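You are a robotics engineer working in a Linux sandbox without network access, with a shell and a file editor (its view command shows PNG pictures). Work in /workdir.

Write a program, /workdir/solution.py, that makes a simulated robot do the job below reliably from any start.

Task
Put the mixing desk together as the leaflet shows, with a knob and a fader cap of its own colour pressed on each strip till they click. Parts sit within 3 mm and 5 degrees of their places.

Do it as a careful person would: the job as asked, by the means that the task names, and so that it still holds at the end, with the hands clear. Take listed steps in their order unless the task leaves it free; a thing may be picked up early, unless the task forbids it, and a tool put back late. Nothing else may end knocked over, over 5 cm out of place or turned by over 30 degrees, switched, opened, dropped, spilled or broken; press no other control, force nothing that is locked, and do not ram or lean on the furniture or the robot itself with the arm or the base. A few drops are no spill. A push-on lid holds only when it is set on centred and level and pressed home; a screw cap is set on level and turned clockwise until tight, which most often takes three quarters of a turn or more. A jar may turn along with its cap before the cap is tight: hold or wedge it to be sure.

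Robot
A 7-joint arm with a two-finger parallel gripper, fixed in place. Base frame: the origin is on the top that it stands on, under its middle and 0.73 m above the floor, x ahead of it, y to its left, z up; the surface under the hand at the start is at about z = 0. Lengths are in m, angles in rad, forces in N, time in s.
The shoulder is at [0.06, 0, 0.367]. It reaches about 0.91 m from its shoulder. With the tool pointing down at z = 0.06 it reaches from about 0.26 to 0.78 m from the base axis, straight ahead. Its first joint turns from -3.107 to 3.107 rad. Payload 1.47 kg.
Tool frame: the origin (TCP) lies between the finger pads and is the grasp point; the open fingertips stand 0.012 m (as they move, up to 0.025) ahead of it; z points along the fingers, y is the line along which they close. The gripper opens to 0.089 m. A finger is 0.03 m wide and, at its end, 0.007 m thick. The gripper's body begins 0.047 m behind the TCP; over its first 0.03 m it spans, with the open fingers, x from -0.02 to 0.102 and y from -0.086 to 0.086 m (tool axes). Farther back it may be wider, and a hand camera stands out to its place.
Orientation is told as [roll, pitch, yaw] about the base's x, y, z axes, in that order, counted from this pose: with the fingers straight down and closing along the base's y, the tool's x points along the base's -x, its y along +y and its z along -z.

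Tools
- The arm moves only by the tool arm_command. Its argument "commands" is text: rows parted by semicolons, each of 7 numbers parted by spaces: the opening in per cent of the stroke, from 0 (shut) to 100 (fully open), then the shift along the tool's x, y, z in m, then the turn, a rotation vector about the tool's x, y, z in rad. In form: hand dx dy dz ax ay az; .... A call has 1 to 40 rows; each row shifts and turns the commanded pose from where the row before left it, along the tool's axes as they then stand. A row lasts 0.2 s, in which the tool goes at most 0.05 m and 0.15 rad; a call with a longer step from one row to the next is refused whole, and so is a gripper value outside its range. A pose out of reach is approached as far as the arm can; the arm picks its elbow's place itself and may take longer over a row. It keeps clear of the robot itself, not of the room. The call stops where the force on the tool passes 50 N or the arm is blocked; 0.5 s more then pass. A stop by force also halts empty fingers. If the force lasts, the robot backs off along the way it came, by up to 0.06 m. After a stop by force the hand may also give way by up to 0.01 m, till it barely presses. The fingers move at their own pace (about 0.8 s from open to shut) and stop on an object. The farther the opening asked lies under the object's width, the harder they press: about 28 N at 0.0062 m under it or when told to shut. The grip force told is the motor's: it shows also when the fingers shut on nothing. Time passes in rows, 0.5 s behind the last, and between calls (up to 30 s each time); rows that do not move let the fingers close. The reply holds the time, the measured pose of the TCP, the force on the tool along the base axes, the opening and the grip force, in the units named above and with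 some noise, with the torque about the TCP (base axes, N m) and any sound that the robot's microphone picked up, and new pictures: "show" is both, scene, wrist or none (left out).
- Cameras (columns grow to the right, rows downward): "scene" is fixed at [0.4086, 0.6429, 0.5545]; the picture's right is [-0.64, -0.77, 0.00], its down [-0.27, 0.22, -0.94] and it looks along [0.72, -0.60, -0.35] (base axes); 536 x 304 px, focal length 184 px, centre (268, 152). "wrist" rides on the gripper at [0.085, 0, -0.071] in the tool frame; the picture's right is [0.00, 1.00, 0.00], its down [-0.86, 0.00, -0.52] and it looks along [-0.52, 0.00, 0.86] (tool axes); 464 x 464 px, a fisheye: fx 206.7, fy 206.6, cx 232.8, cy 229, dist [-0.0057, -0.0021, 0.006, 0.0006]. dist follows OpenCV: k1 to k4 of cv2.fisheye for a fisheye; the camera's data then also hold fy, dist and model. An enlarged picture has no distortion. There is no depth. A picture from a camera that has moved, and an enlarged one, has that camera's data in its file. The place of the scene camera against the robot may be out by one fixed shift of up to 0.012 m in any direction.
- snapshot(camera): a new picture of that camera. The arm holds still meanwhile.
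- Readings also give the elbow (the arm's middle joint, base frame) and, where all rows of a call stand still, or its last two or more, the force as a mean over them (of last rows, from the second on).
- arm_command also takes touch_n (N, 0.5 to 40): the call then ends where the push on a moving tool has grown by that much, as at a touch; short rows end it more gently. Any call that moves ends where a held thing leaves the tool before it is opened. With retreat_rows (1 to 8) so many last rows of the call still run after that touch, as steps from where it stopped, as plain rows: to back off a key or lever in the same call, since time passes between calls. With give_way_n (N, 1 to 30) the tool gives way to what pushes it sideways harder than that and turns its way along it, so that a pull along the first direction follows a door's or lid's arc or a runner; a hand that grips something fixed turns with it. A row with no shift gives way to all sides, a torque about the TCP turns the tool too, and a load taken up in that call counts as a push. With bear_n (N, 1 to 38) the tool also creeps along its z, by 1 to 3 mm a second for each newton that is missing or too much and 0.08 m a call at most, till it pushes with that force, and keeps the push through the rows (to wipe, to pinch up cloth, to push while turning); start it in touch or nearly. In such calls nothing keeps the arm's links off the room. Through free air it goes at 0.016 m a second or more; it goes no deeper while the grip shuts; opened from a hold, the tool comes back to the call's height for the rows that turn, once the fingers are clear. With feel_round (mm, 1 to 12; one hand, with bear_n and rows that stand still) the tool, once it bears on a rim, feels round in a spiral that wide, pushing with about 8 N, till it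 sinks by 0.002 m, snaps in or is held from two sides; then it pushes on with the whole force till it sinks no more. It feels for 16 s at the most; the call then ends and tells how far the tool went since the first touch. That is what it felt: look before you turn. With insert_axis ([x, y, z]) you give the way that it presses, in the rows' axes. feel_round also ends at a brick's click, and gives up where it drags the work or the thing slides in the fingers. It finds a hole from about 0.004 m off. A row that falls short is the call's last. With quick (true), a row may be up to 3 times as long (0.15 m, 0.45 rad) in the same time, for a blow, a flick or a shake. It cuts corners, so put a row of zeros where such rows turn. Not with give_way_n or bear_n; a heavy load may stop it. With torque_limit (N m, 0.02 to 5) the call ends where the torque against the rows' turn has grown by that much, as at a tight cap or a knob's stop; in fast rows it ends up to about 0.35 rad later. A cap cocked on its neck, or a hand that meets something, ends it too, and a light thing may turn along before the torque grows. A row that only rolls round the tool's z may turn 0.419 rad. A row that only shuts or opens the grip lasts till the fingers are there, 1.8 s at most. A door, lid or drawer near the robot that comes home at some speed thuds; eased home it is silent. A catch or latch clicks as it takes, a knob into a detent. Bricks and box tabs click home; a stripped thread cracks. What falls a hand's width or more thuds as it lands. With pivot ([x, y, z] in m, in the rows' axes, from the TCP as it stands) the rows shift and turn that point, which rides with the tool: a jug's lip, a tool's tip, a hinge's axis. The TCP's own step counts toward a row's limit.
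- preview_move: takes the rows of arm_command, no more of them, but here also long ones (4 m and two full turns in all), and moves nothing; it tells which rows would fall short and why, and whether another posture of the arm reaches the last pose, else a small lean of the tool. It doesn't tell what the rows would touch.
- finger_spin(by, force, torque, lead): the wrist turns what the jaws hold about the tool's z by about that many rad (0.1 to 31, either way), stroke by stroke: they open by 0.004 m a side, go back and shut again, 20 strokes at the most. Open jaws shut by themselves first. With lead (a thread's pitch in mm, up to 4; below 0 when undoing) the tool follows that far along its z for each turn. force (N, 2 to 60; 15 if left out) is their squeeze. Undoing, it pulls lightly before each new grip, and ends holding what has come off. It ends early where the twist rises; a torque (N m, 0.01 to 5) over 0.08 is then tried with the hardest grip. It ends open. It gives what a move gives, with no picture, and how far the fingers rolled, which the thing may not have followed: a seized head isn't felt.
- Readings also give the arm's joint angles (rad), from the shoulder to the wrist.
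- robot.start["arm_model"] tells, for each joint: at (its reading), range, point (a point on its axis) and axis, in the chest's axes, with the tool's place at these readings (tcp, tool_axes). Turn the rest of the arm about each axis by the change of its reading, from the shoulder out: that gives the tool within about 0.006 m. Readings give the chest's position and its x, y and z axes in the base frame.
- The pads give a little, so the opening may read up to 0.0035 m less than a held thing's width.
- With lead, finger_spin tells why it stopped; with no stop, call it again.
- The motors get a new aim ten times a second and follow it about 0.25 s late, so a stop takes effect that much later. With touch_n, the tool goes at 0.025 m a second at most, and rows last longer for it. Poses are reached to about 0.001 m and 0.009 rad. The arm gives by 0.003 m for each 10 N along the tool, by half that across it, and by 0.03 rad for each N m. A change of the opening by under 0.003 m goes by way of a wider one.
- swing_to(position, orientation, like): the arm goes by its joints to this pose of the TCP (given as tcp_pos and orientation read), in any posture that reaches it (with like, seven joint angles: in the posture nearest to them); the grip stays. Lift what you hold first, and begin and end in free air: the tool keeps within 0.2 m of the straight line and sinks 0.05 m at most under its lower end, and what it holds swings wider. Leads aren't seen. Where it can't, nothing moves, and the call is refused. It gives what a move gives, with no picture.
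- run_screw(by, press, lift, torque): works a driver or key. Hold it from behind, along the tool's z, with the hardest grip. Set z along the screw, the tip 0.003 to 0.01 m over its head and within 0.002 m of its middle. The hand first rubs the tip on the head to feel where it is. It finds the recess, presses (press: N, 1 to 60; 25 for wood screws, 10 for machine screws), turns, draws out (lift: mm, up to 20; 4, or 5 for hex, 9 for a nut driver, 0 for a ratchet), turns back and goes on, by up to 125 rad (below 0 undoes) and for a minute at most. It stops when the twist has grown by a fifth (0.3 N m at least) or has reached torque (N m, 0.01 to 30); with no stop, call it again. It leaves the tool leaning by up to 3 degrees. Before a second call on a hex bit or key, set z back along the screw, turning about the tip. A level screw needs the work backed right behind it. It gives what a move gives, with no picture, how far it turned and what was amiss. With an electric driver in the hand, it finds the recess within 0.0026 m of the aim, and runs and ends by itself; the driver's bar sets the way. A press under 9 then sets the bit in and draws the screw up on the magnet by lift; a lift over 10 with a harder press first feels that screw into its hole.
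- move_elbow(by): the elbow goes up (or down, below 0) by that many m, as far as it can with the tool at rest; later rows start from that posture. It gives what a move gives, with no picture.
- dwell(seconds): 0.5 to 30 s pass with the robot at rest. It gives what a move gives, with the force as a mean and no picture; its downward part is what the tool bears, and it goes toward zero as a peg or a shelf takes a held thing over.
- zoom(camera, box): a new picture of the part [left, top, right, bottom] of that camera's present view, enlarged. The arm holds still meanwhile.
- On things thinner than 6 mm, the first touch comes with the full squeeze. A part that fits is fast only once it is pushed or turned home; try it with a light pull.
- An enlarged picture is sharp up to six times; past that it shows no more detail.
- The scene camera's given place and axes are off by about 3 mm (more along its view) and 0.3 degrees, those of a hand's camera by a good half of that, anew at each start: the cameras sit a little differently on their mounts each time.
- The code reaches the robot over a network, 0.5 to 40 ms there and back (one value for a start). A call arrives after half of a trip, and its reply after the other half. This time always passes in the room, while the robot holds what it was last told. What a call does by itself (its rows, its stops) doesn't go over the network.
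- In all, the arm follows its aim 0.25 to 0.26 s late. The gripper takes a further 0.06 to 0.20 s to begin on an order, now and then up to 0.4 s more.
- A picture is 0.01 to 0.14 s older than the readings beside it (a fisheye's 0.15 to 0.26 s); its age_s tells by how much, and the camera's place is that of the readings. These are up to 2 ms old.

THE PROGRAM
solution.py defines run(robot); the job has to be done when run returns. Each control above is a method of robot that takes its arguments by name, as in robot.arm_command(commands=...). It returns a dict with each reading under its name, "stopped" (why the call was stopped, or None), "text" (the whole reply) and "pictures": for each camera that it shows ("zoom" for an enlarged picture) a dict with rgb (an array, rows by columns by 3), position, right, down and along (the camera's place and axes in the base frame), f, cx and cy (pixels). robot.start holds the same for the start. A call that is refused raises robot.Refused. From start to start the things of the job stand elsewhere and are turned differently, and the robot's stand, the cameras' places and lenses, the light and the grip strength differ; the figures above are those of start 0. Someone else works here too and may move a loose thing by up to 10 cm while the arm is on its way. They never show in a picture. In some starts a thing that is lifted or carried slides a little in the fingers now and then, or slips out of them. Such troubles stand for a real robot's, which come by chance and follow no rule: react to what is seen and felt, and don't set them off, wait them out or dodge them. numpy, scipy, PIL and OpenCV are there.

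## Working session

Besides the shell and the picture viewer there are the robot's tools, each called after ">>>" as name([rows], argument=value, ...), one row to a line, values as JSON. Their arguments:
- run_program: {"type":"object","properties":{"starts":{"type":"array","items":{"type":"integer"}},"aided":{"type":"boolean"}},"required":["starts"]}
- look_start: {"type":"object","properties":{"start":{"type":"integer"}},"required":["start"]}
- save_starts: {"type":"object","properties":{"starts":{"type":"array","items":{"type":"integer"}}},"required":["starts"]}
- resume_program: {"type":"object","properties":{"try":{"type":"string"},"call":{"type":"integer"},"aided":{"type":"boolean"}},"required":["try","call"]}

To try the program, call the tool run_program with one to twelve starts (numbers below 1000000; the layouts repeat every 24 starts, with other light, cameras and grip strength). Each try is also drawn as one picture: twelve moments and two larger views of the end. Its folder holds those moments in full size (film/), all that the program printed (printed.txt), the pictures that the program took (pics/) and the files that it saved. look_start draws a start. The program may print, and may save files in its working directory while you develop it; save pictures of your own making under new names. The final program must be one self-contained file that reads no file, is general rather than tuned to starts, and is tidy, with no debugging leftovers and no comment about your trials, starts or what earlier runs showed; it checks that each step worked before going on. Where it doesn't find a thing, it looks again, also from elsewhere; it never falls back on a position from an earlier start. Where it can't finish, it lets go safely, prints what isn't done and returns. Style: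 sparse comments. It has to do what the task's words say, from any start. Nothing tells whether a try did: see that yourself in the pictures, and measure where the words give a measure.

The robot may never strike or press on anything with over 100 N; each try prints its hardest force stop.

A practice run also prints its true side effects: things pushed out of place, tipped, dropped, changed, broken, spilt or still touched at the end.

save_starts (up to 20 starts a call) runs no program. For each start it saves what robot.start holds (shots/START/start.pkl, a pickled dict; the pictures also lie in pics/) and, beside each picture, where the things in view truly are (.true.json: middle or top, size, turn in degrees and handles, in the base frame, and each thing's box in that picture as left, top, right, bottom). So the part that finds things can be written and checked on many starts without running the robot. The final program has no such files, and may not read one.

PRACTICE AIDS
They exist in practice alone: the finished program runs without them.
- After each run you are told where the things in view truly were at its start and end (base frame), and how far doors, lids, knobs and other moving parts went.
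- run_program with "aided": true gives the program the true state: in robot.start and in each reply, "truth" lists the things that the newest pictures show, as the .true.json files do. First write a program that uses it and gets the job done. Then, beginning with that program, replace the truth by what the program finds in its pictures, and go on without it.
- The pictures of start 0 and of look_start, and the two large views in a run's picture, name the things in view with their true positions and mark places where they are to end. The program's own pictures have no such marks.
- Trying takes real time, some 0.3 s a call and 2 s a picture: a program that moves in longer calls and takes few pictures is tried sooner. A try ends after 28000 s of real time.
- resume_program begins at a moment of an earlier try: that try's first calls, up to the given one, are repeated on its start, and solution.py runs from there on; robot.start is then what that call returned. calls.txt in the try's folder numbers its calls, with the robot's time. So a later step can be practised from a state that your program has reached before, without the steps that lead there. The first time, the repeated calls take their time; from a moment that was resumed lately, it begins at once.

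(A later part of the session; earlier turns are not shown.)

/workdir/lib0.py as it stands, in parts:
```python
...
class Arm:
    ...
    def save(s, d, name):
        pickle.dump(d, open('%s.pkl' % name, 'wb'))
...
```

>>> run_program(starts=[100,105,107,108,112,114,115,116,117,118,119,127])

```text
start 100: the program ran to its end; ended at 442 s after 330 calls; force stops 0; side effects: none; picture: runs/038_start100/film.png
truly, at the start (base frame, m): blue channel strip middle [0.555, -0.51, 0.032], turned 90.0 degrees; green channel strip middle [0.555, -0.425, 0.032], turned 90.0 degrees; yellow channel strip middle [0.555, -0.005, 0.032], turned 90.0 degrees; red channel strip middle [0.555, 0.08, 0.032], turned 90.0 degrees; yellow gain knob middle [0.712, -0.425, 0.02], turned 90.0 degrees; blue gain knob middle [0.712, -0.305, 0.02], turned 90.0 degrees; green gain knob middle [0.712, -0.365, 0.02], turned 90.0 degrees; blue fader cap middle [0.712, -0.065, 0.02], turned 90.0 degrees; green fader cap middle [0.712, -0.125, 0.02], turned 90.0 degrees; mixing desk leaflet middle [0.285, -0.273, 0.133], turned 98.0 degrees; small mixing desk frame middle [0.58, -0.215, 0.028], turned 90.0 degrees; mixer kit board middle [0.6, -0.215, 0.006], turned 90.0 degrees
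truly, at the end (base frame, m): blue channel strip middle [0.58, -0.182, 0.044], turned 90.0 degrees; green channel strip middle [0.579, -0.117, 0.044], turned 90.0 degrees; yellow channel strip middle [0.581, -0.314, 0.044], turned 90.0 degrees; red channel strip middle [0.58, -0.249, 0.044], turned 90.0 degrees; yellow gain knob middle [0.543, -0.315, 0.065], turned 90.0 degrees; red gain knob middle [0.542, -0.249, 0.065], turned 90.0 degrees; blue gain knob middle [0.542, -0.182, 0.065], turned 70.0 degrees; green gain knob middle [0.541, -0.117, 0.065], turned 90.0 degrees; yellow fader cap middle [0.615, -0.314, 0.065], turned 91.0 degrees; red fader cap middle [0.614, -0.249, 0.065], turned 90.0 degrees; blue fader cap middle [0.614, -0.182, 0.065], turned 90.0 degrees; green fader cap middle [0.613, -0.117, 0.065], turned 90.0 degrees; small mixing desk frame middle [0.58, -0.215, 0.028], turned 90.0 degrees; mixer kit board middle [0.6, -0.215, 0.006], turned 90.0 degrees; mixing desk leaflet middle [0.285, -0.273, 0.133], turned 98.0 degrees
truly, parts that move: cable reeler crank turns from 0 (shut) to 360 (open) degrees: 0 at the start, 0 to 0 on the way, 0 at the end; cable reeler supply drum turns from 0 (shut) to 360 (open) degrees: 0 at the start, 0 to 0 on the way, 0 at the end
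Trouble: a move fell short (stopped in row 1: the held thing left the tool; the commanded pose is now the measured one)
The mixing desk is complete.

start 105: the simulator could not run this start; take another

start 107: the program ran to its end; ended at 372 s after 276 calls; force stops 0; side effects: none; picture: runs/038_start107/film.png
truly, at the start (base frame, m): blue channel strip middle [0.555, -0.51, 0.032], turned 90.0 degrees; green channel strip middle [0.555, -0.425, 0.032], turned 90.0 degrees; yellow channel strip middle [0.555, -0.005, 0.032], turned 90.0 degrees; red channel strip middle [0.555, 0.08, 0.032], turned 90.0 degrees; yellow gain knob middle [0.712, -0.425, 0.02], turned 90.0 degrees; red gain knob middle [0.712, -0.485, 0.02], turned 90.0 degrees; blue gain knob middle [0.712, -0.305, 0.02], turned 90.0 degrees; green gain knob middle [0.712, -0.365, 0.02], turned 90.0 degrees; red fader cap middle [0.712, -0.005, 0.02], turned 90.0 degrees; blue fader cap middle [0.712, -0.065, 0.02], turned 90.0 degrees; green fader cap middle [0.712, -0.125, 0.02], turned 90.0 degrees; mixing desk leaflet middle [0.284, -0.276, 0.133], turned 100.0 degrees; small mixing desk frame middle [0.58, -0.215, 0.028], turned 90.0 degrees; mixer kit board middle [0.6, -0.215, 0.006], turned 90.0 degrees
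truly, at the end (base frame, m): blue channel strip middle [0.581, -0.182, 0.044], turned 90.0 degrees; green channel strip middle [0.581, -0.116, 0.044], turned 90.0 degrees; yellow channel strip middle [0.58, -0.315, 0.044], turned 90.0 degrees; red channel strip middle [0.58, -0.248, 0.044], turned 90.0 degrees; yellow gain knob middle [0.542, -0.315, 0.065], turned 90.0 degrees; red gain knob middle [0.542, -0.248, 0.065], turned 90.0 degrees; blue gain knob middle [0.543, -0.182, 0.065], turned 90.0 degrees; green gain knob middle [0.543, -0.116, 0.065], turned 90.0 degrees; yellow fader cap middle [0.614, -0.315, 0.065], turned 90.0 degrees; red fader cap middle [0.614, -0.247, 0.065], turned 90.0 degrees; blue fader cap middle [0.615, -0.182, 0.065], turned 89.0 degrees; green fader cap middle [0.615, -0.116, 0.065], turned 89.0 degrees; small mixing desk frame middle [0.58, -0.215, 0.028], turned 90.0 degrees; mixer kit board middle [0.6, -0.215, 0.006], turned 90.0 degrees; mixing desk leaflet middle [0.284, -0.276, 0.133], turned 100.0 degrees
truly, parts that move: cable reeler crank turns from 0 (shut) to 360 (open) degrees: 0 at the start, 0 to 0 on the way, 0 at the end; cable reeler supply drum turns from 0 (shut) to 360 (open) degrees: 0 at the start, 0 to 0 on the way, 0 at the end
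The mixing desk is complete.

start 108: the program ran to its end; ended at 410 s after 312 calls; force stops 0; side effects: none; picture: runs/038_start108/film.png
truly, at the start (base frame, m): blue channel strip middle [0.555, -0.51, 0.032], turned 90.0 degrees; green channel strip middle [0.555, -0.425, 0.032], turned 90.0 degrees; yellow channel strip middle [0.555, -0.005, 0.032], turned 90.0 degrees; red channel strip middle [0.555, 0.08, 0.032], turned 90.0 degrees; yellow gain knob middle [0.712, -0.425, 0.02], turned 90.0 degrees; red gain knob middle [0.712, -0.485, 0.02], turned 90.0 degrees; blue gain knob middle [0.712, -0.305, 0.02], turned 90.0 degrees; green gain knob middle [0.712, -0.365, 0.02], turned 90.0 degrees; yellow fader cap middle [0.712, 0.055, 0.02], turned 90.0 degrees; red fader cap middle [0.712, -0.005, 0.02], turned 90.0 degrees; blue fader cap middle [0.712, -0.065, 0.02], turned 90.0 degrees; green fader cap middle [0.712, -0.125, 0.02], turned 90.0 degrees; mixing desk leaflet middle [0.309, -0.175, 0.133], turned 82.0 degrees
truly, at the end (base frame, m): blue channel strip middle [0.581, -0.182, 0.044], turned 90.0 degrees; green channel strip middle [0.581, -0.115, 0.044], turned 90.0 degrees; yellow channel strip middle [0.58, -0.314, 0.044], turned 90.0 degrees; red channel strip middle [0.58, -0.247, 0.044], turned 90.0 degrees; yellow gain knob middle [0.542, -0.314, 0.065], turned 90.0 degrees; red gain knob middle [0.542, -0.247, 0.065], turned 91.0 degrees; blue gain knob middle [0.543, -0.182, 0.065], turned 90.0 degrees; green gain knob middle [0.543, -0.115, 0.065], turned 90.0 degrees; yellow fader cap middle [0.614, -0.313, 0.065], turned 89.0 degrees; red fader cap middle [0.614, -0.247, 0.065], turned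 89.0 degrees; blue fader cap middle [0.615, -0.182, 0.065], turned 90.0 degrees; green fader cap middle [0.615, -0.115, 0.065], turned 90.0 degrees; small mixing desk frame middle [0.58, -0.215, 0.028], turned 90.0 degrees; mixer kit board middle [0.6, -0.215, 0.006], turned 90.0 degrees; mixing desk leaflet middle [0.309, -0.175, 0.133], turned 82.0 degrees
truly, parts that move: cable reeler supply drum turns from 0 (shut) to 360 (open) degrees: 0 at the start, 0 to 0 on the way, 0 at the end
The mixing desk is complete.

start 112: the program ran to its end; ended at 369 s after 274 calls; force stops 0; side effects: none; picture: runs/038_start112/film.png
truly, at the start (base frame, m): blue channel strip middle [0.505, -0.46, 0.032], turned 90.0 degrees; green channel strip middle [0.505, -0.375, 0.032], turned 90.0 degrees; yellow channel strip middle [0.505, 0.045, 0.032], turned 90.0 degrees; red channel strip middle [0.505, 0.13, 0.032], turned 90.0 degrees; yellow gain knob middle [0.662, -0.375, 0.02], turned 90.0 degrees; red gain knob middle [0.662, -0.435, 0.02], turned 90.0 degrees; blue gain knob middle [0.662, -0.255, 0.02], turned 90.0 degrees; green gain knob middle [0.662, -0.315, 0.02], turned 90.0 degrees; yellow fader cap middle [0.662, 0.105, 0.02], turned 90.0 degrees; red fader cap middle [0.662, 0.045, 0.02], turned 90.0 degrees; blue fader cap middle [0.662, -0.015, 0.02], turned 90.0 degrees; green fader cap middle [0.662, -0.075, 0.02], turned 90.0 degrees; small mixing desk frame middle [0.53, -0.165, 0.028], turned 90.0 degrees; mixer kit board middle [0.55, -0.165, 0.006], turned 90.0 degrees; mixing desk leaflet middle [0.287, -0.34, 0.133], turned 90.0 degrees
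truly, at the end (base frame, m): blue channel strip middle [0.53, -0.132, 0.044], turned 90.0 degrees; green channel strip middle [0.53, -0.065, 0.044], turned 90.0 degrees; yellow channel strip middle [0.531, -0.264, 0.044], turned 90.0 degrees; red channel strip middle [0.531, -0.198, 0.044], turned 90.0 degrees; yellow gain knob middle [0.493, -0.264, 0.065], turned 90.0 degrees; red gain knob middle [0.493, -0.198, 0.065], turned 90.0 degrees; blue gain knob middle [0.492, -0.132, 0.065], turned 90.0 degrees; green gain knob middle [0.492, -0.066, 0.065], turned 90.0 degrees; yellow fader cap middle [0.565, -0.264, 0.065], turned 90.0 degrees; red fader cap middle [0.565, -0.198, 0.065], turned 90.0 degrees; blue fader cap middle [0.564, -0.132, 0.065], turned 90.0 degrees; green fader cap middle [0.564, -0.065, 0.065], turned 90.0 degrees; small mixing desk frame middle [0.53, -0.165, 0.028], turned 90.0 degrees; mixer kit board middle [0.55, -0.165, 0.006], turned 90.0 degrees; mixing desk leaflet middle [0.287, -0.34, 0.133], turned 90.0 degrees
truly, parts that move: cable reeler supply drum turns from 0 (shut) to 360 (open) degrees: 0 at the start, 0 to 0 on the way, 0 at the end
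The mixing desk is complete.

start 114: the program ran to its end; ended at 410 s after 302 calls; force stops 0; side effects: none; picture: runs/038_start114/film.png
truly, at the start (base frame, m): blue channel strip middle [0.555, -0.51, 0.032], turned 90.0 degrees; green channel strip middle [0.555, -0.425, 0.032], turned 90.0 degrees; yellow channel strip middle [0.555, -0.005, 0.032], turned 90.0 degrees; red channel strip middle [0.555, 0.08, 0.032], turned 90.0 degrees; yellow gain knob middle [0.712, -0.425, 0.02], turned 90.0 degrees; blue gain knob middle [0.712, -0.305, 0.02], turned 90.0 degrees; green gain knob middle [0.712, -0.365, 0.02], turned 90.0 degrees; yellow fader cap middle [0.712, 0.055, 0.02], turned 90.0 degrees; red fader cap middle [0.712, -0.005, 0.02], turned 90.0 degrees; green fader cap middle [0.712, -0.125, 0.02], turned 90.0 degrees; mixing desk leaflet middle [0.291, -0.231, 0.133], turned 99.0 degrees; small mixing desk frame middle [0.58, -0.215, 0.028], turned 90.0 degrees; mixer kit board middle [0.6, -0.215, 0.006], turned 90.0 degrees; repair board middle [0.553, -0.197, -0.159], turned 90.0 degrees
truly, at the end (base frame, m): blue channel strip middle [0.581, -0.182, 0.044], turned 90.0 degrees; green channel strip middle [0.58, -0.116, 0.044], turned 90.0 degrees; yellow channel strip middle [0.58, -0.314, 0.044], turned 90.0 degrees; red channel strip middle [0.581, -0.248, 0.044], turned 90.0 degrees; yellow gain knob middle [0.542, -0.314, 0.065], turned 90.0 degrees; red gain knob middle [0.543, -0.248, 0.065], turned 89.0 degrees; blue gain knob middle [0.543, -0.182, 0.065], turned 90.0 degrees; green gain knob middle [0.542, -0.116, 0.065], turned 90.0 degrees; yellow fader cap middle [0.614, -0.314, 0.065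], turned 90.0 degrees; red fader cap middle [0.615, -0.248, 0.065], turned 91.0 degrees; blue fader cap middle [0.615, -0.182, 0.065], turned 90.0 degrees; green fader cap middle [0.614, -0.116, 0.065], turned 90.0 degrees; small mixing desk frame middle [0.58, -0.215, 0.028], turned 90.0 degrees; mixer kit board middle [0.6, -0.215, 0.006], turned 90.0 degrees; mixing desk leaflet middle [0.291, -0.231, 0.133], turned 99.0 degrees
truly, parts that move: cable reeler crank turns from 0 (shut) to 360 (open) degrees: 0 at the start, 0 to 0 on the way, 0 at the end; cable reeler supply drum turns from 0 (shut) to 360 (open) degrees: 0 at the start, 0 to 0 on the way, 0 at the end
The mixing desk is complete.

start 115: the program ran to its end; ended at 467 s after 335 calls; force stops 0; side effects: none; picture: runs/038_start115/film.png
truly, at the start (base frame, m): blue channel strip middle [0.555, -0.51, 0.032], turned 90.0 degrees; green channel strip middle [0.555, -0.425, 0.032], turned 90.0 degrees; yellow channel strip middle [0.555, -0.005, 0.032], turned 90.0 degrees; red channel strip middle [0.555, 0.08, 0.032], turned 90.0 degrees; red gain knob middle [0.712, -0.485, 0.02], turned 90.0 degrees; blue gain knob middle [0.712, -0.305, 0.02], turned 90.0 degrees; green gain knob middle [0.712, -0.365, 0.02], turned 90.0 degrees; red fader cap middle [0.712, -0.005, 0.02], turned 90.0 degrees; blue fader cap middle [0.712, -0.065, 0.02], turned 90.0 degrees; green fader cap middle [0.712, -0.125, 0.02], turned 90.0 degrees; mixing desk leaflet middle [0.279, -0.3, 0.133], turned 79.0 degrees; small mixing desk frame middle [0.58, -0.215, 0.028], turned 90.0 degrees; mixer kit board middle [0.6, -0.215, 0.006], turned 90.0 degrees
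truly, at the end (base frame, m): blue channel strip middle [0.581, -0.182, 0.044], turned 90.0 degrees; green channel strip middle [0.581, -0.115, 0.044], turned 90.0 degrees; yellow channel strip middle [0.581, -0.314, 0.044], turned 90.0 degrees; red channel strip middle [0.58, -0.247, 0.044], turned 90.0 degrees; yellow gain knob middle [0.543, -0.314, 0.065], turned 65.0 degrees; red gain knob middle [0.542, -0.247, 0.065], turned 90.0 degrees; blue gain knob middle [0.543, -0.182, 0.065], turned 90.0 degrees; green gain knob middle [0.543, -0.115, 0.065], turned 78.0 degrees; yellow fader cap middle [0.615, -0.314, 0.065], turned 90.0 degrees; red fader cap middle [0.614, -0.247, 0.065], turned 90.0 degrees; blue fader cap middle [0.615, -0.182, 0.065], turned 90.0 degrees; green fader cap middle [0.615, -0.115, 0.065], turned 90.0 degrees; small mixing desk frame middle [0.58, -0.215, 0.028], turned 90.0 degrees; mixer kit board middle [0.6, -0.215, 0.006], turned 90.0 degrees; mixing desk leaflet middle [0.279, -0.3, 0.133], turned 79.0 degrees
truly, parts that move: cable reeler crank turns from 0 (shut) to 360 (open) degrees: 0 at the start, 0 to 0 on the way, 0 at the end; cable reeler supply drum turns from 0 (shut) to 360 (open) degrees: 0 at the start, 0 to 0 on the way, 0 at the end
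Trouble: a move fell short (stopped in row 3: the held thing left the tool; the commanded pose is now the measured one)
Trouble: the yellow knob has shifted in the fingers
The mixing desk is complete.

start 116: the program ran to its end; ended at 374 s after 281 calls; force stops 0; side effects: none; picture: runs/038_start116/film.png
truly, at the start (base frame, m): blue channel strip middle [0.505, -0.46, 0.032], turned 90.0 degrees; green channel strip middle [0.505, -0.375, 0.032], turned 90.0 degrees; yellow channel strip middle [0.505, 0.045, 0.032], turned 90.0 degrees; red channel strip middle [0.505, 0.13, 0.032], turned 90.0 degrees; yellow gain knob middle [0.662, -0.375, 0.02], turned 90.0 degrees; red gain knob middle [0.662, -0.435, 0.02], turned 90.0 degrees; blue gain knob middle [0.662, -0.255, 0.02], turned 90.0 degrees; green gain knob middle [0.662, -0.315, 0.02], turned 90.0 degrees; yellow fader cap middle [0.662, 0.105, 0.02], turned 90.0 degrees; red fader cap middle [0.662, 0.045, 0.02], turned 90.0 degrees; blue fader cap middle [0.662, -0.015, 0.02], turned 90.0 degrees; mixing desk leaflet middle [0.263, -0.271, 0.133], turned 92.0 degrees; small mixing desk frame middle [0.53, -0.165, 0.028], turned 90.0 degrees; mixer kit board middle [0.55, -0.165, 0.006], turned 90.0 degrees
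truly, at the end (base frame, m): blue channel strip middle [0.53, -0.132, 0.044], turned 90.0 degrees; green channel strip middle [0.531, -0.066, 0.044], turned 90.0 degrees; yellow channel strip middle [0.531, -0.263, 0.044], turned 90.0 degrees; red channel strip middle [0.531, -0.197, 0.044], turned 90.0 degrees; yellow gain knob middle [0.493, -0.263, 0.065], turned 90.0 degrees; red gain knob middle [0.493, -0.197, 0.065], turned 91.0 degrees; blue gain knob middle [0.492, -0.132, 0.065], turned 90.0 degrees; green gain knob middle [0.493, -0.066, 0.065], turned 90.0 degrees; yellow fader cap middle [0.565, -0.263, 0.065], turned 90.0 degrees; red fader cap middle [0.565, -0.197, 0.065], turned 90.0 degrees; blue fader cap middle [0.564, -0.132, 0.065], turned 91.0 degrees; green fader cap middle [0.565, -0.066, 0.065], turned 90.0 degrees; small mixing desk frame middle [0.53, -0.165, 0.028], turned 90.0 degrees; mixer kit board middle [0.55, -0.165, 0.006], turned 90.0 degrees; mixing desk leaflet middle [0.263, -0.271, 0.133], turned 92.0 degrees
The mixing desk is complete.

start 117: the program ran to its end; ended at 382 s after 288 calls; force stops 0; side effects: none; picture: runs/038_start117/film.png
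truly, at the start (base frame, m): blue channel strip middle [0.555, -0.51, 0.032], turned 90.0 degrees; green channel strip middle [0.555, -0.425, 0.032], turned 90.0 degrees; yellow channel strip middle [0.555, -0.005, 0.032], turned 90.0 degrees; red channel strip middle [0.555, 0.08, 0.032], turned 90.0 degrees; yellow gain knob middle [0.712, -0.425, 0.02], turned 90.0 degrees; red gain knob middle [0.712, -0.485, 0.02], turned 90.0 degrees; blue gain knob middle [0.712, -0.305, 0.02], turned 90.0 degrees; green gain knob middle [0.712, -0.365, 0.02], turned 90.0 degrees; yellow fader cap middle [0.712, 0.055, 0.02], turned 90.0 degrees; blue fader cap middle [0.712, -0.065, 0.02], turned 90.0 degrees; green fader cap middle [0.712, -0.125, 0.02], turned 90.0 degrees; mixing desk leaflet middle [0.281, -0.271, 0.133], turned 80.0 degrees; small mixing desk frame middle [0.58, -0.215, 0.028], turned 90.0 degrees; mixer kit board middle [0.6, -0.215, 0.006], turned 90.0 degrees
truly, at the end (base frame, m): blue channel strip middle [0.581, -0.181, 0.044], turned 90.0 degrees; green channel strip middle [0.581, -0.116, 0.044], turned 90.0 degrees; yellow channel strip middle [0.581, -0.314, 0.044], turned 90.0 degrees; red channel strip middle [0.581, -0.248, 0.044], turned 90.0 degrees; yellow gain knob middle [0.543, -0.314, 0.065], turned 91.0 degrees; red gain knob middle [0.543, -0.248, 0.065], turned 90.0 degrees; blue gain knob middle [0.543, -0.181, 0.065], turned 90.0 degrees; green gain knob middle [0.543, -0.116, 0.065], turned 90.0 degrees; yellow fader cap middle [0.615, -0.314, 0.065], turned 90.0 degrees; red fader cap middle [0.615, -0.248, 0.065], turned 89.0 degrees; blue fader cap middle [0.615, -0.181, 0.065], turned 90.0 degrees; green fader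 cap middle [0.615, -0.116, 0.065], turned 89.0 degrees; small mixing desk frame middle [0.58, -0.215, 0.028], turned 90.0 degrees; mixer kit board middle [0.6, -0.215, 0.006], turned 90.0 degrees; mixing desk leaflet middle [0.281, -0.271, 0.133], turned 80.0 degrees
The mixing desk is complete.

start 118: the program ran to its end; ended at 448 s after 354 calls; force stops 0; side effects: none; picture: runs/038_start118/film.png
truly, at the start (base frame, m): blue channel strip middle [0.505, -0.46, 0.032], turned 90.0 degrees; green channel strip middle [0.505, -0.375, 0.032], turned 90.0 degrees; yellow channel strip middle [0.505, 0.045, 0.032], turned 90.0 degrees; red channel strip middle [0.505, 0.13, 0.032], turned 90.0 degrees; yellow gain knob middle [0.662, -0.375, 0.02], turned 90.0 degrees; red gain knob middle [0.662, -0.435, 0.02], turned 90.0 degrees; blue gain knob middle [0.662, -0.255, 0.02], turned 90.0 degrees; green gain knob middle [0.662, -0.315, 0.02], turned 90.0 degrees; yellow fader cap middle [0.662, 0.105, 0.02], turned 90.0 degrees; red fader cap middle [0.662, 0.045, 0.02], turned 90.0 degrees; green fader cap middle [0.662, -0.075, 0.02], turned 90.0 degrees; mixing desk leaflet middle [0.236, -0.268, 0.133], turned 96.0 degrees; small mixing desk frame middle [0.53, -0.165, 0.028], turned 90.0 degrees; mixer kit board middle [0.55, -0.165, 0.006], turned 90.0 degrees
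truly, at the end (base frame, m): blue channel strip middle [0.53, -0.132, 0.044], turned 90.0 degrees; green channel strip middle [0.531, -0.066, 0.044], turned 90.0 degrees; yellow channel strip middle [0.53, -0.264, 0.044], turned 90.0 degrees; red channel strip middle [0.53, -0.199, 0.044], turned 90.0 degrees; yellow gain knob middle [0.492, -0.264, 0.065], turned 90.0 degrees; red gain knob middle [0.492, -0.199, 0.065], turned 90.0 degrees; blue gain knob middle [0.492, -0.132, 0.065], turned 90.0 degrees; green gain knob middle [0.493, -0.066, 0.065], turned 89.0 degrees; yellow fader cap middle [0.564, -0.263, 0.065], turned 92.0 degrees; red fader cap middle [0.564, -0.199, 0.065], turned 91.0 degrees; blue fader cap middle [0.564, -0.132, 0.065], turned 90.0 degrees; green fader cap middle [0.565, -0.067, 0.065], turned 90.0 degrees; small mixing desk frame middle [0.53, -0.165, 0.028], turned 90.0 degrees; mixer kit board middle [0.55, -0.165, 0.006], turned 90.0 degrees; mixing desk leaflet middle [0.236, -0.268, 0.133], turned 96.0 degrees
truly, parts that move: cable reeler crank turns from 0 (shut) to 360 (open) degrees: 0 at the start, 0 to 0 on the way, 0 at the end; cable reeler supply drum turns from 0 (shut) to 360 (open) degrees: 0 at the start, 0 to 0 on the way, 0 at the end
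Trouble: the blue strip is no longer where it was
Trouble: the hand met something on its way to the blue strip
The mixing desk is complete.

start 119: the program ran to its end; ended at 685 s after 491 calls; force stops 0; side effects: none; picture: runs/038_start119/film.png
truly, at the start (base frame, m): blue channel strip middle [0.505, -0.46, 0.032], turned 90.0 degrees; green channel strip middle [0.505, -0.375, 0.032], turned 90.0 degrees; yellow channel strip middle [0.505, 0.045, 0.032], turned 90.0 degrees; red channel strip middle [0.505, 0.13, 0.032], turned 90.0 degrees; yellow gain knob middle [0.662, -0.375, 0.02], turned 90.0 degrees; red gain knob middle [0.662, -0.435, 0.02], turned 90.0 degrees; blue gain knob middle [0.662, -0.255, 0.02], turned 90.0 degrees; green gain knob middle [0.662, -0.315, 0.02], turned 90.0 degrees; yellow fader cap middle [0.662, 0.105, 0.02], turned 90.0 degrees; red fader cap middle [0.662, 0.045, 0.02], turned 90.0 degrees; blue fader cap middle [0.662, -0.015, 0.02], turned 90.0 degrees
truly, at the end (base frame, m): blue channel strip middle [0.529, -0.132, 0.044], turned 90.0 degrees; green channel strip middle [0.531, -0.066, 0.044], turned 90.0 degrees; yellow channel strip middle [0.531, -0.264, 0.044], turned 90.0 degrees; red channel strip middle [0.53, -0.198, 0.044], turned 90.0 degrees; yellow gain knob middle [0.493, -0.264, 0.065], turned 90.0 degrees; red gain knob middle [0.492, -0.198, 0.065], turned 79.0 degrees; blue gain knob middle [0.491, -0.132, 0.065], turned 73.0 degrees; green gain knob middle [0.493, -0.066, 0.065], turned 90.0 degrees; yellow fader cap middle [0.565, -0.264, 0.065], turned 89.0 degrees; red fader cap middle [0.564, -0.198, 0.065], turned 90.0 degrees; blue fader cap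 middle [0.563, -0.133, 0.065], turned 91.0 degrees; green fader cap middle [0.565, -0.066, 0.065], turned 90.0 degrees; small mixing desk frame middle [0.53, -0.165, 0.028], turned 90.0 degrees; mixer kit board middle [0.55, -0.165, 0.006], turned 90.0 degrees; mixing desk leaflet middle [0.24, -0.279, 0.133], turned 87.0 degrees
truly, parts that move: cable reeler crank turns from 0 (shut) to 360 (open) degrees: 0 at the start, 0 to 0 on the way, 0 at the end; cable reeler supply drum turns from 0 (shut) to 360 (open) degrees: 0 at the start, 0 to 0 on the way, 0 at the end
Trouble: the yellow strip is no longer where it was
Trouble: the red knob has shifted in the fingers
Trouble: the red knob had fallen
Trouble: a move fell short (stopped in row 4: the held thing left the tool; the commanded pose is now the measured one)
Trouble: the blue fader cap has shifted in the fingers
Trouble: the hand met something on its way to the blue fader cap
The mixing desk is complete.

start 127: the program ran to its end; ended at 503 s after 389 calls; force stops 0; side effects: none; picture: runs/038_start127/film.png
truly, at the start (base frame, m): blue channel strip middle [0.505, -0.46, 0.032], turned 90.0 degrees; green channel strip middle [0.505, -0.375, 0.032], turned 90.0 degrees; red channel strip middle [0.505, 0.13, 0.032], turned 90.0 degrees; yellow gain knob middle [0.662, -0.375, 0.02], turned 90.0 degrees; red gain knob middle [0.662, -0.435, 0.02], turned 90.0 degrees; green gain knob middle [0.662, -0.315, 0.02], turned 90.0 degrees; yellow fader cap middle [0.662, 0.105, 0.02], turned 90.0 degrees; mixing desk leaflet middle [0.567, -0.099, 0.069], turned 156.0 degrees; small mixing desk frame middle [0.53, -0.165, 0.028], turned 90.0 degrees; mixer kit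 board middle [0.55, -0.165, 0.006], turned 90.0 degrees
truly, at the end (base frame, m): blue channel strip middle [0.53, -0.131, 0.044], turned 90.0 degrees; green channel strip middle [0.53, -0.065, 0.044], turned 90.0 degrees; yellow channel strip middle [0.53, -0.264, 0.044], turned 90.0 degrees; red channel strip middle [0.53, -0.198, 0.044], turned 90.0 degrees; yellow gain knob middle [0.492, -0.264, 0.065], turned 90.0 degrees; red gain knob middle [0.492, -0.197, 0.065], turned 90.0 degrees; blue gain knob middle [0.492, -0.131, 0.065], turned 90.0 degrees; green gain knob middle [0.492, -0.065, 0.065], turned 77.0 degrees; yellow fader cap middle [0.564, -0.264, 0.065], turned 90.0 degrees; red fader cap middle [0.564, -0.198, 0.065], turned 89.0 degrees; blue fader cap middle [0.564, -0.132, 0.065], turned 89.0 degrees; green fader cap middle [0.564, -0.065, 0.065], turned 90.0 degrees; small mixing desk frame middle [0.53, -0.165, 0.028], turned 90.0 degrees; mixer kit board middle [0.55, -0.165, 0.006], turned 90.0 degrees; mixing desk leaflet middle [0.253, -0.273, 0.133], turned 91.0 degrees
truly, parts that move: cable reeler crank turns from 0 (shut) to 360 (open) degrees: 0 at the start, 0 to 0 on the way, 0 at the end; cable reeler supply drum turns from 0 (shut) to 360 (open) degrees: 0 at the start, 0 to 0 on the way, 0 at the end
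Trouble: a move fell short (stopped in row 7: the held thing left the tool; the commanded pose is now the measured one)
The mixing desk is complete.
```

```bash
cd /workdir && md5sum solution.py v/sol_038.py runs/038_start119/solution.py && python3 - <<'E'
import glob, json
from PIL import Image, ImageDraw
ds = sorted(d for d in glob.glob('runs/038_start*') if glob.glob(d + '/pics/*_wrist.png'))
M = Image.new('RGB', (4 * 400, 3 * 300))
for i, d in enumerate(ds):
    f = sorted(glob.glob(d + '/pics/*_wrist.png'))[-1]
    im = Image.open(f).convert('RGB').crop((122, 95, 342, 260)).resize((400, 300), Image.LANCZOS)
    ImageDraw.Draw(im).text((5, 5), d[9:], fill='white')
    M.paste(im, ((i % 4) * 400, (i // 4) * 300))
M.save('pics/ends038.png')
f = sorted(glob.glob('shots/*/pics/*wrist.true.json'))[0]
t = json.load(open(f))
t = t if isinstance(t, list) else next(v for v in t.values() if isinstance(v, list))
print([x for x in t if 'knob' in x['name']][:1])
E
```

```text
3c83b8e6b033da05e5c03a28f887acae  solution.py
3c83b8e6b033da05e5c03a28f887acae  v/sol_038.py
3c83b8e6b033da05e5c03a28f887acae  runs/038_start119/solution.py
[{'name': 'yellow gain knob', 'centre': [0.662, -0.375, 0.02], 'size': [0.022, 0.022, 0.018], 'yaw': 90.0, 'tilt': 0, 'foot_top_z': [0.011, 0.029], 'box': [194, 293, 204, 304]}]
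```

View /workdir/pics/ends038.png

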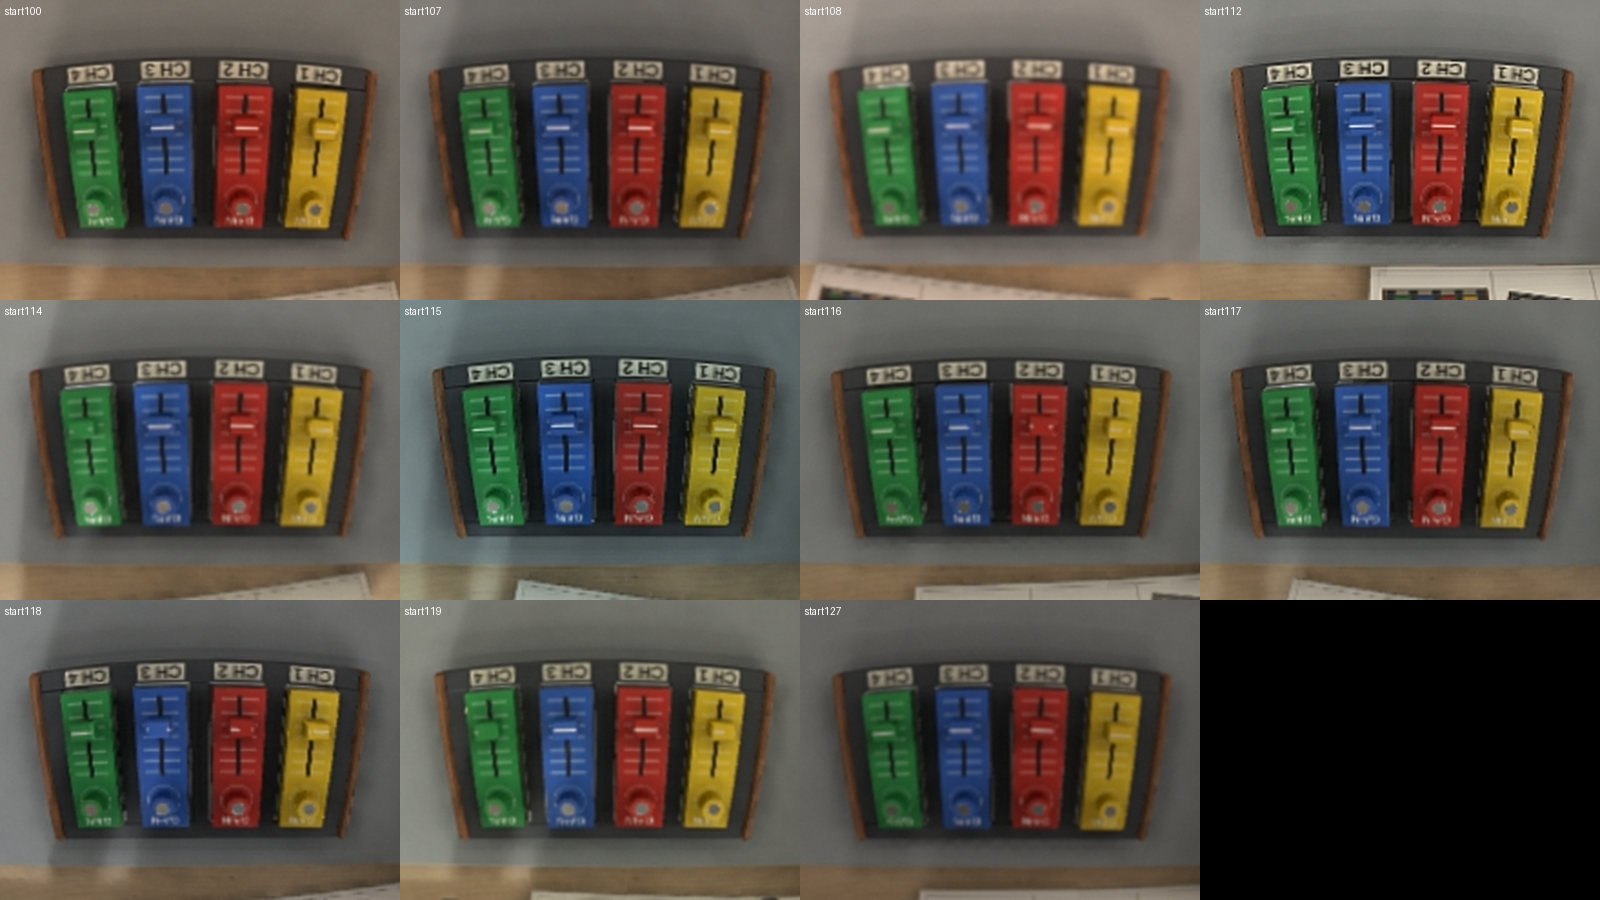

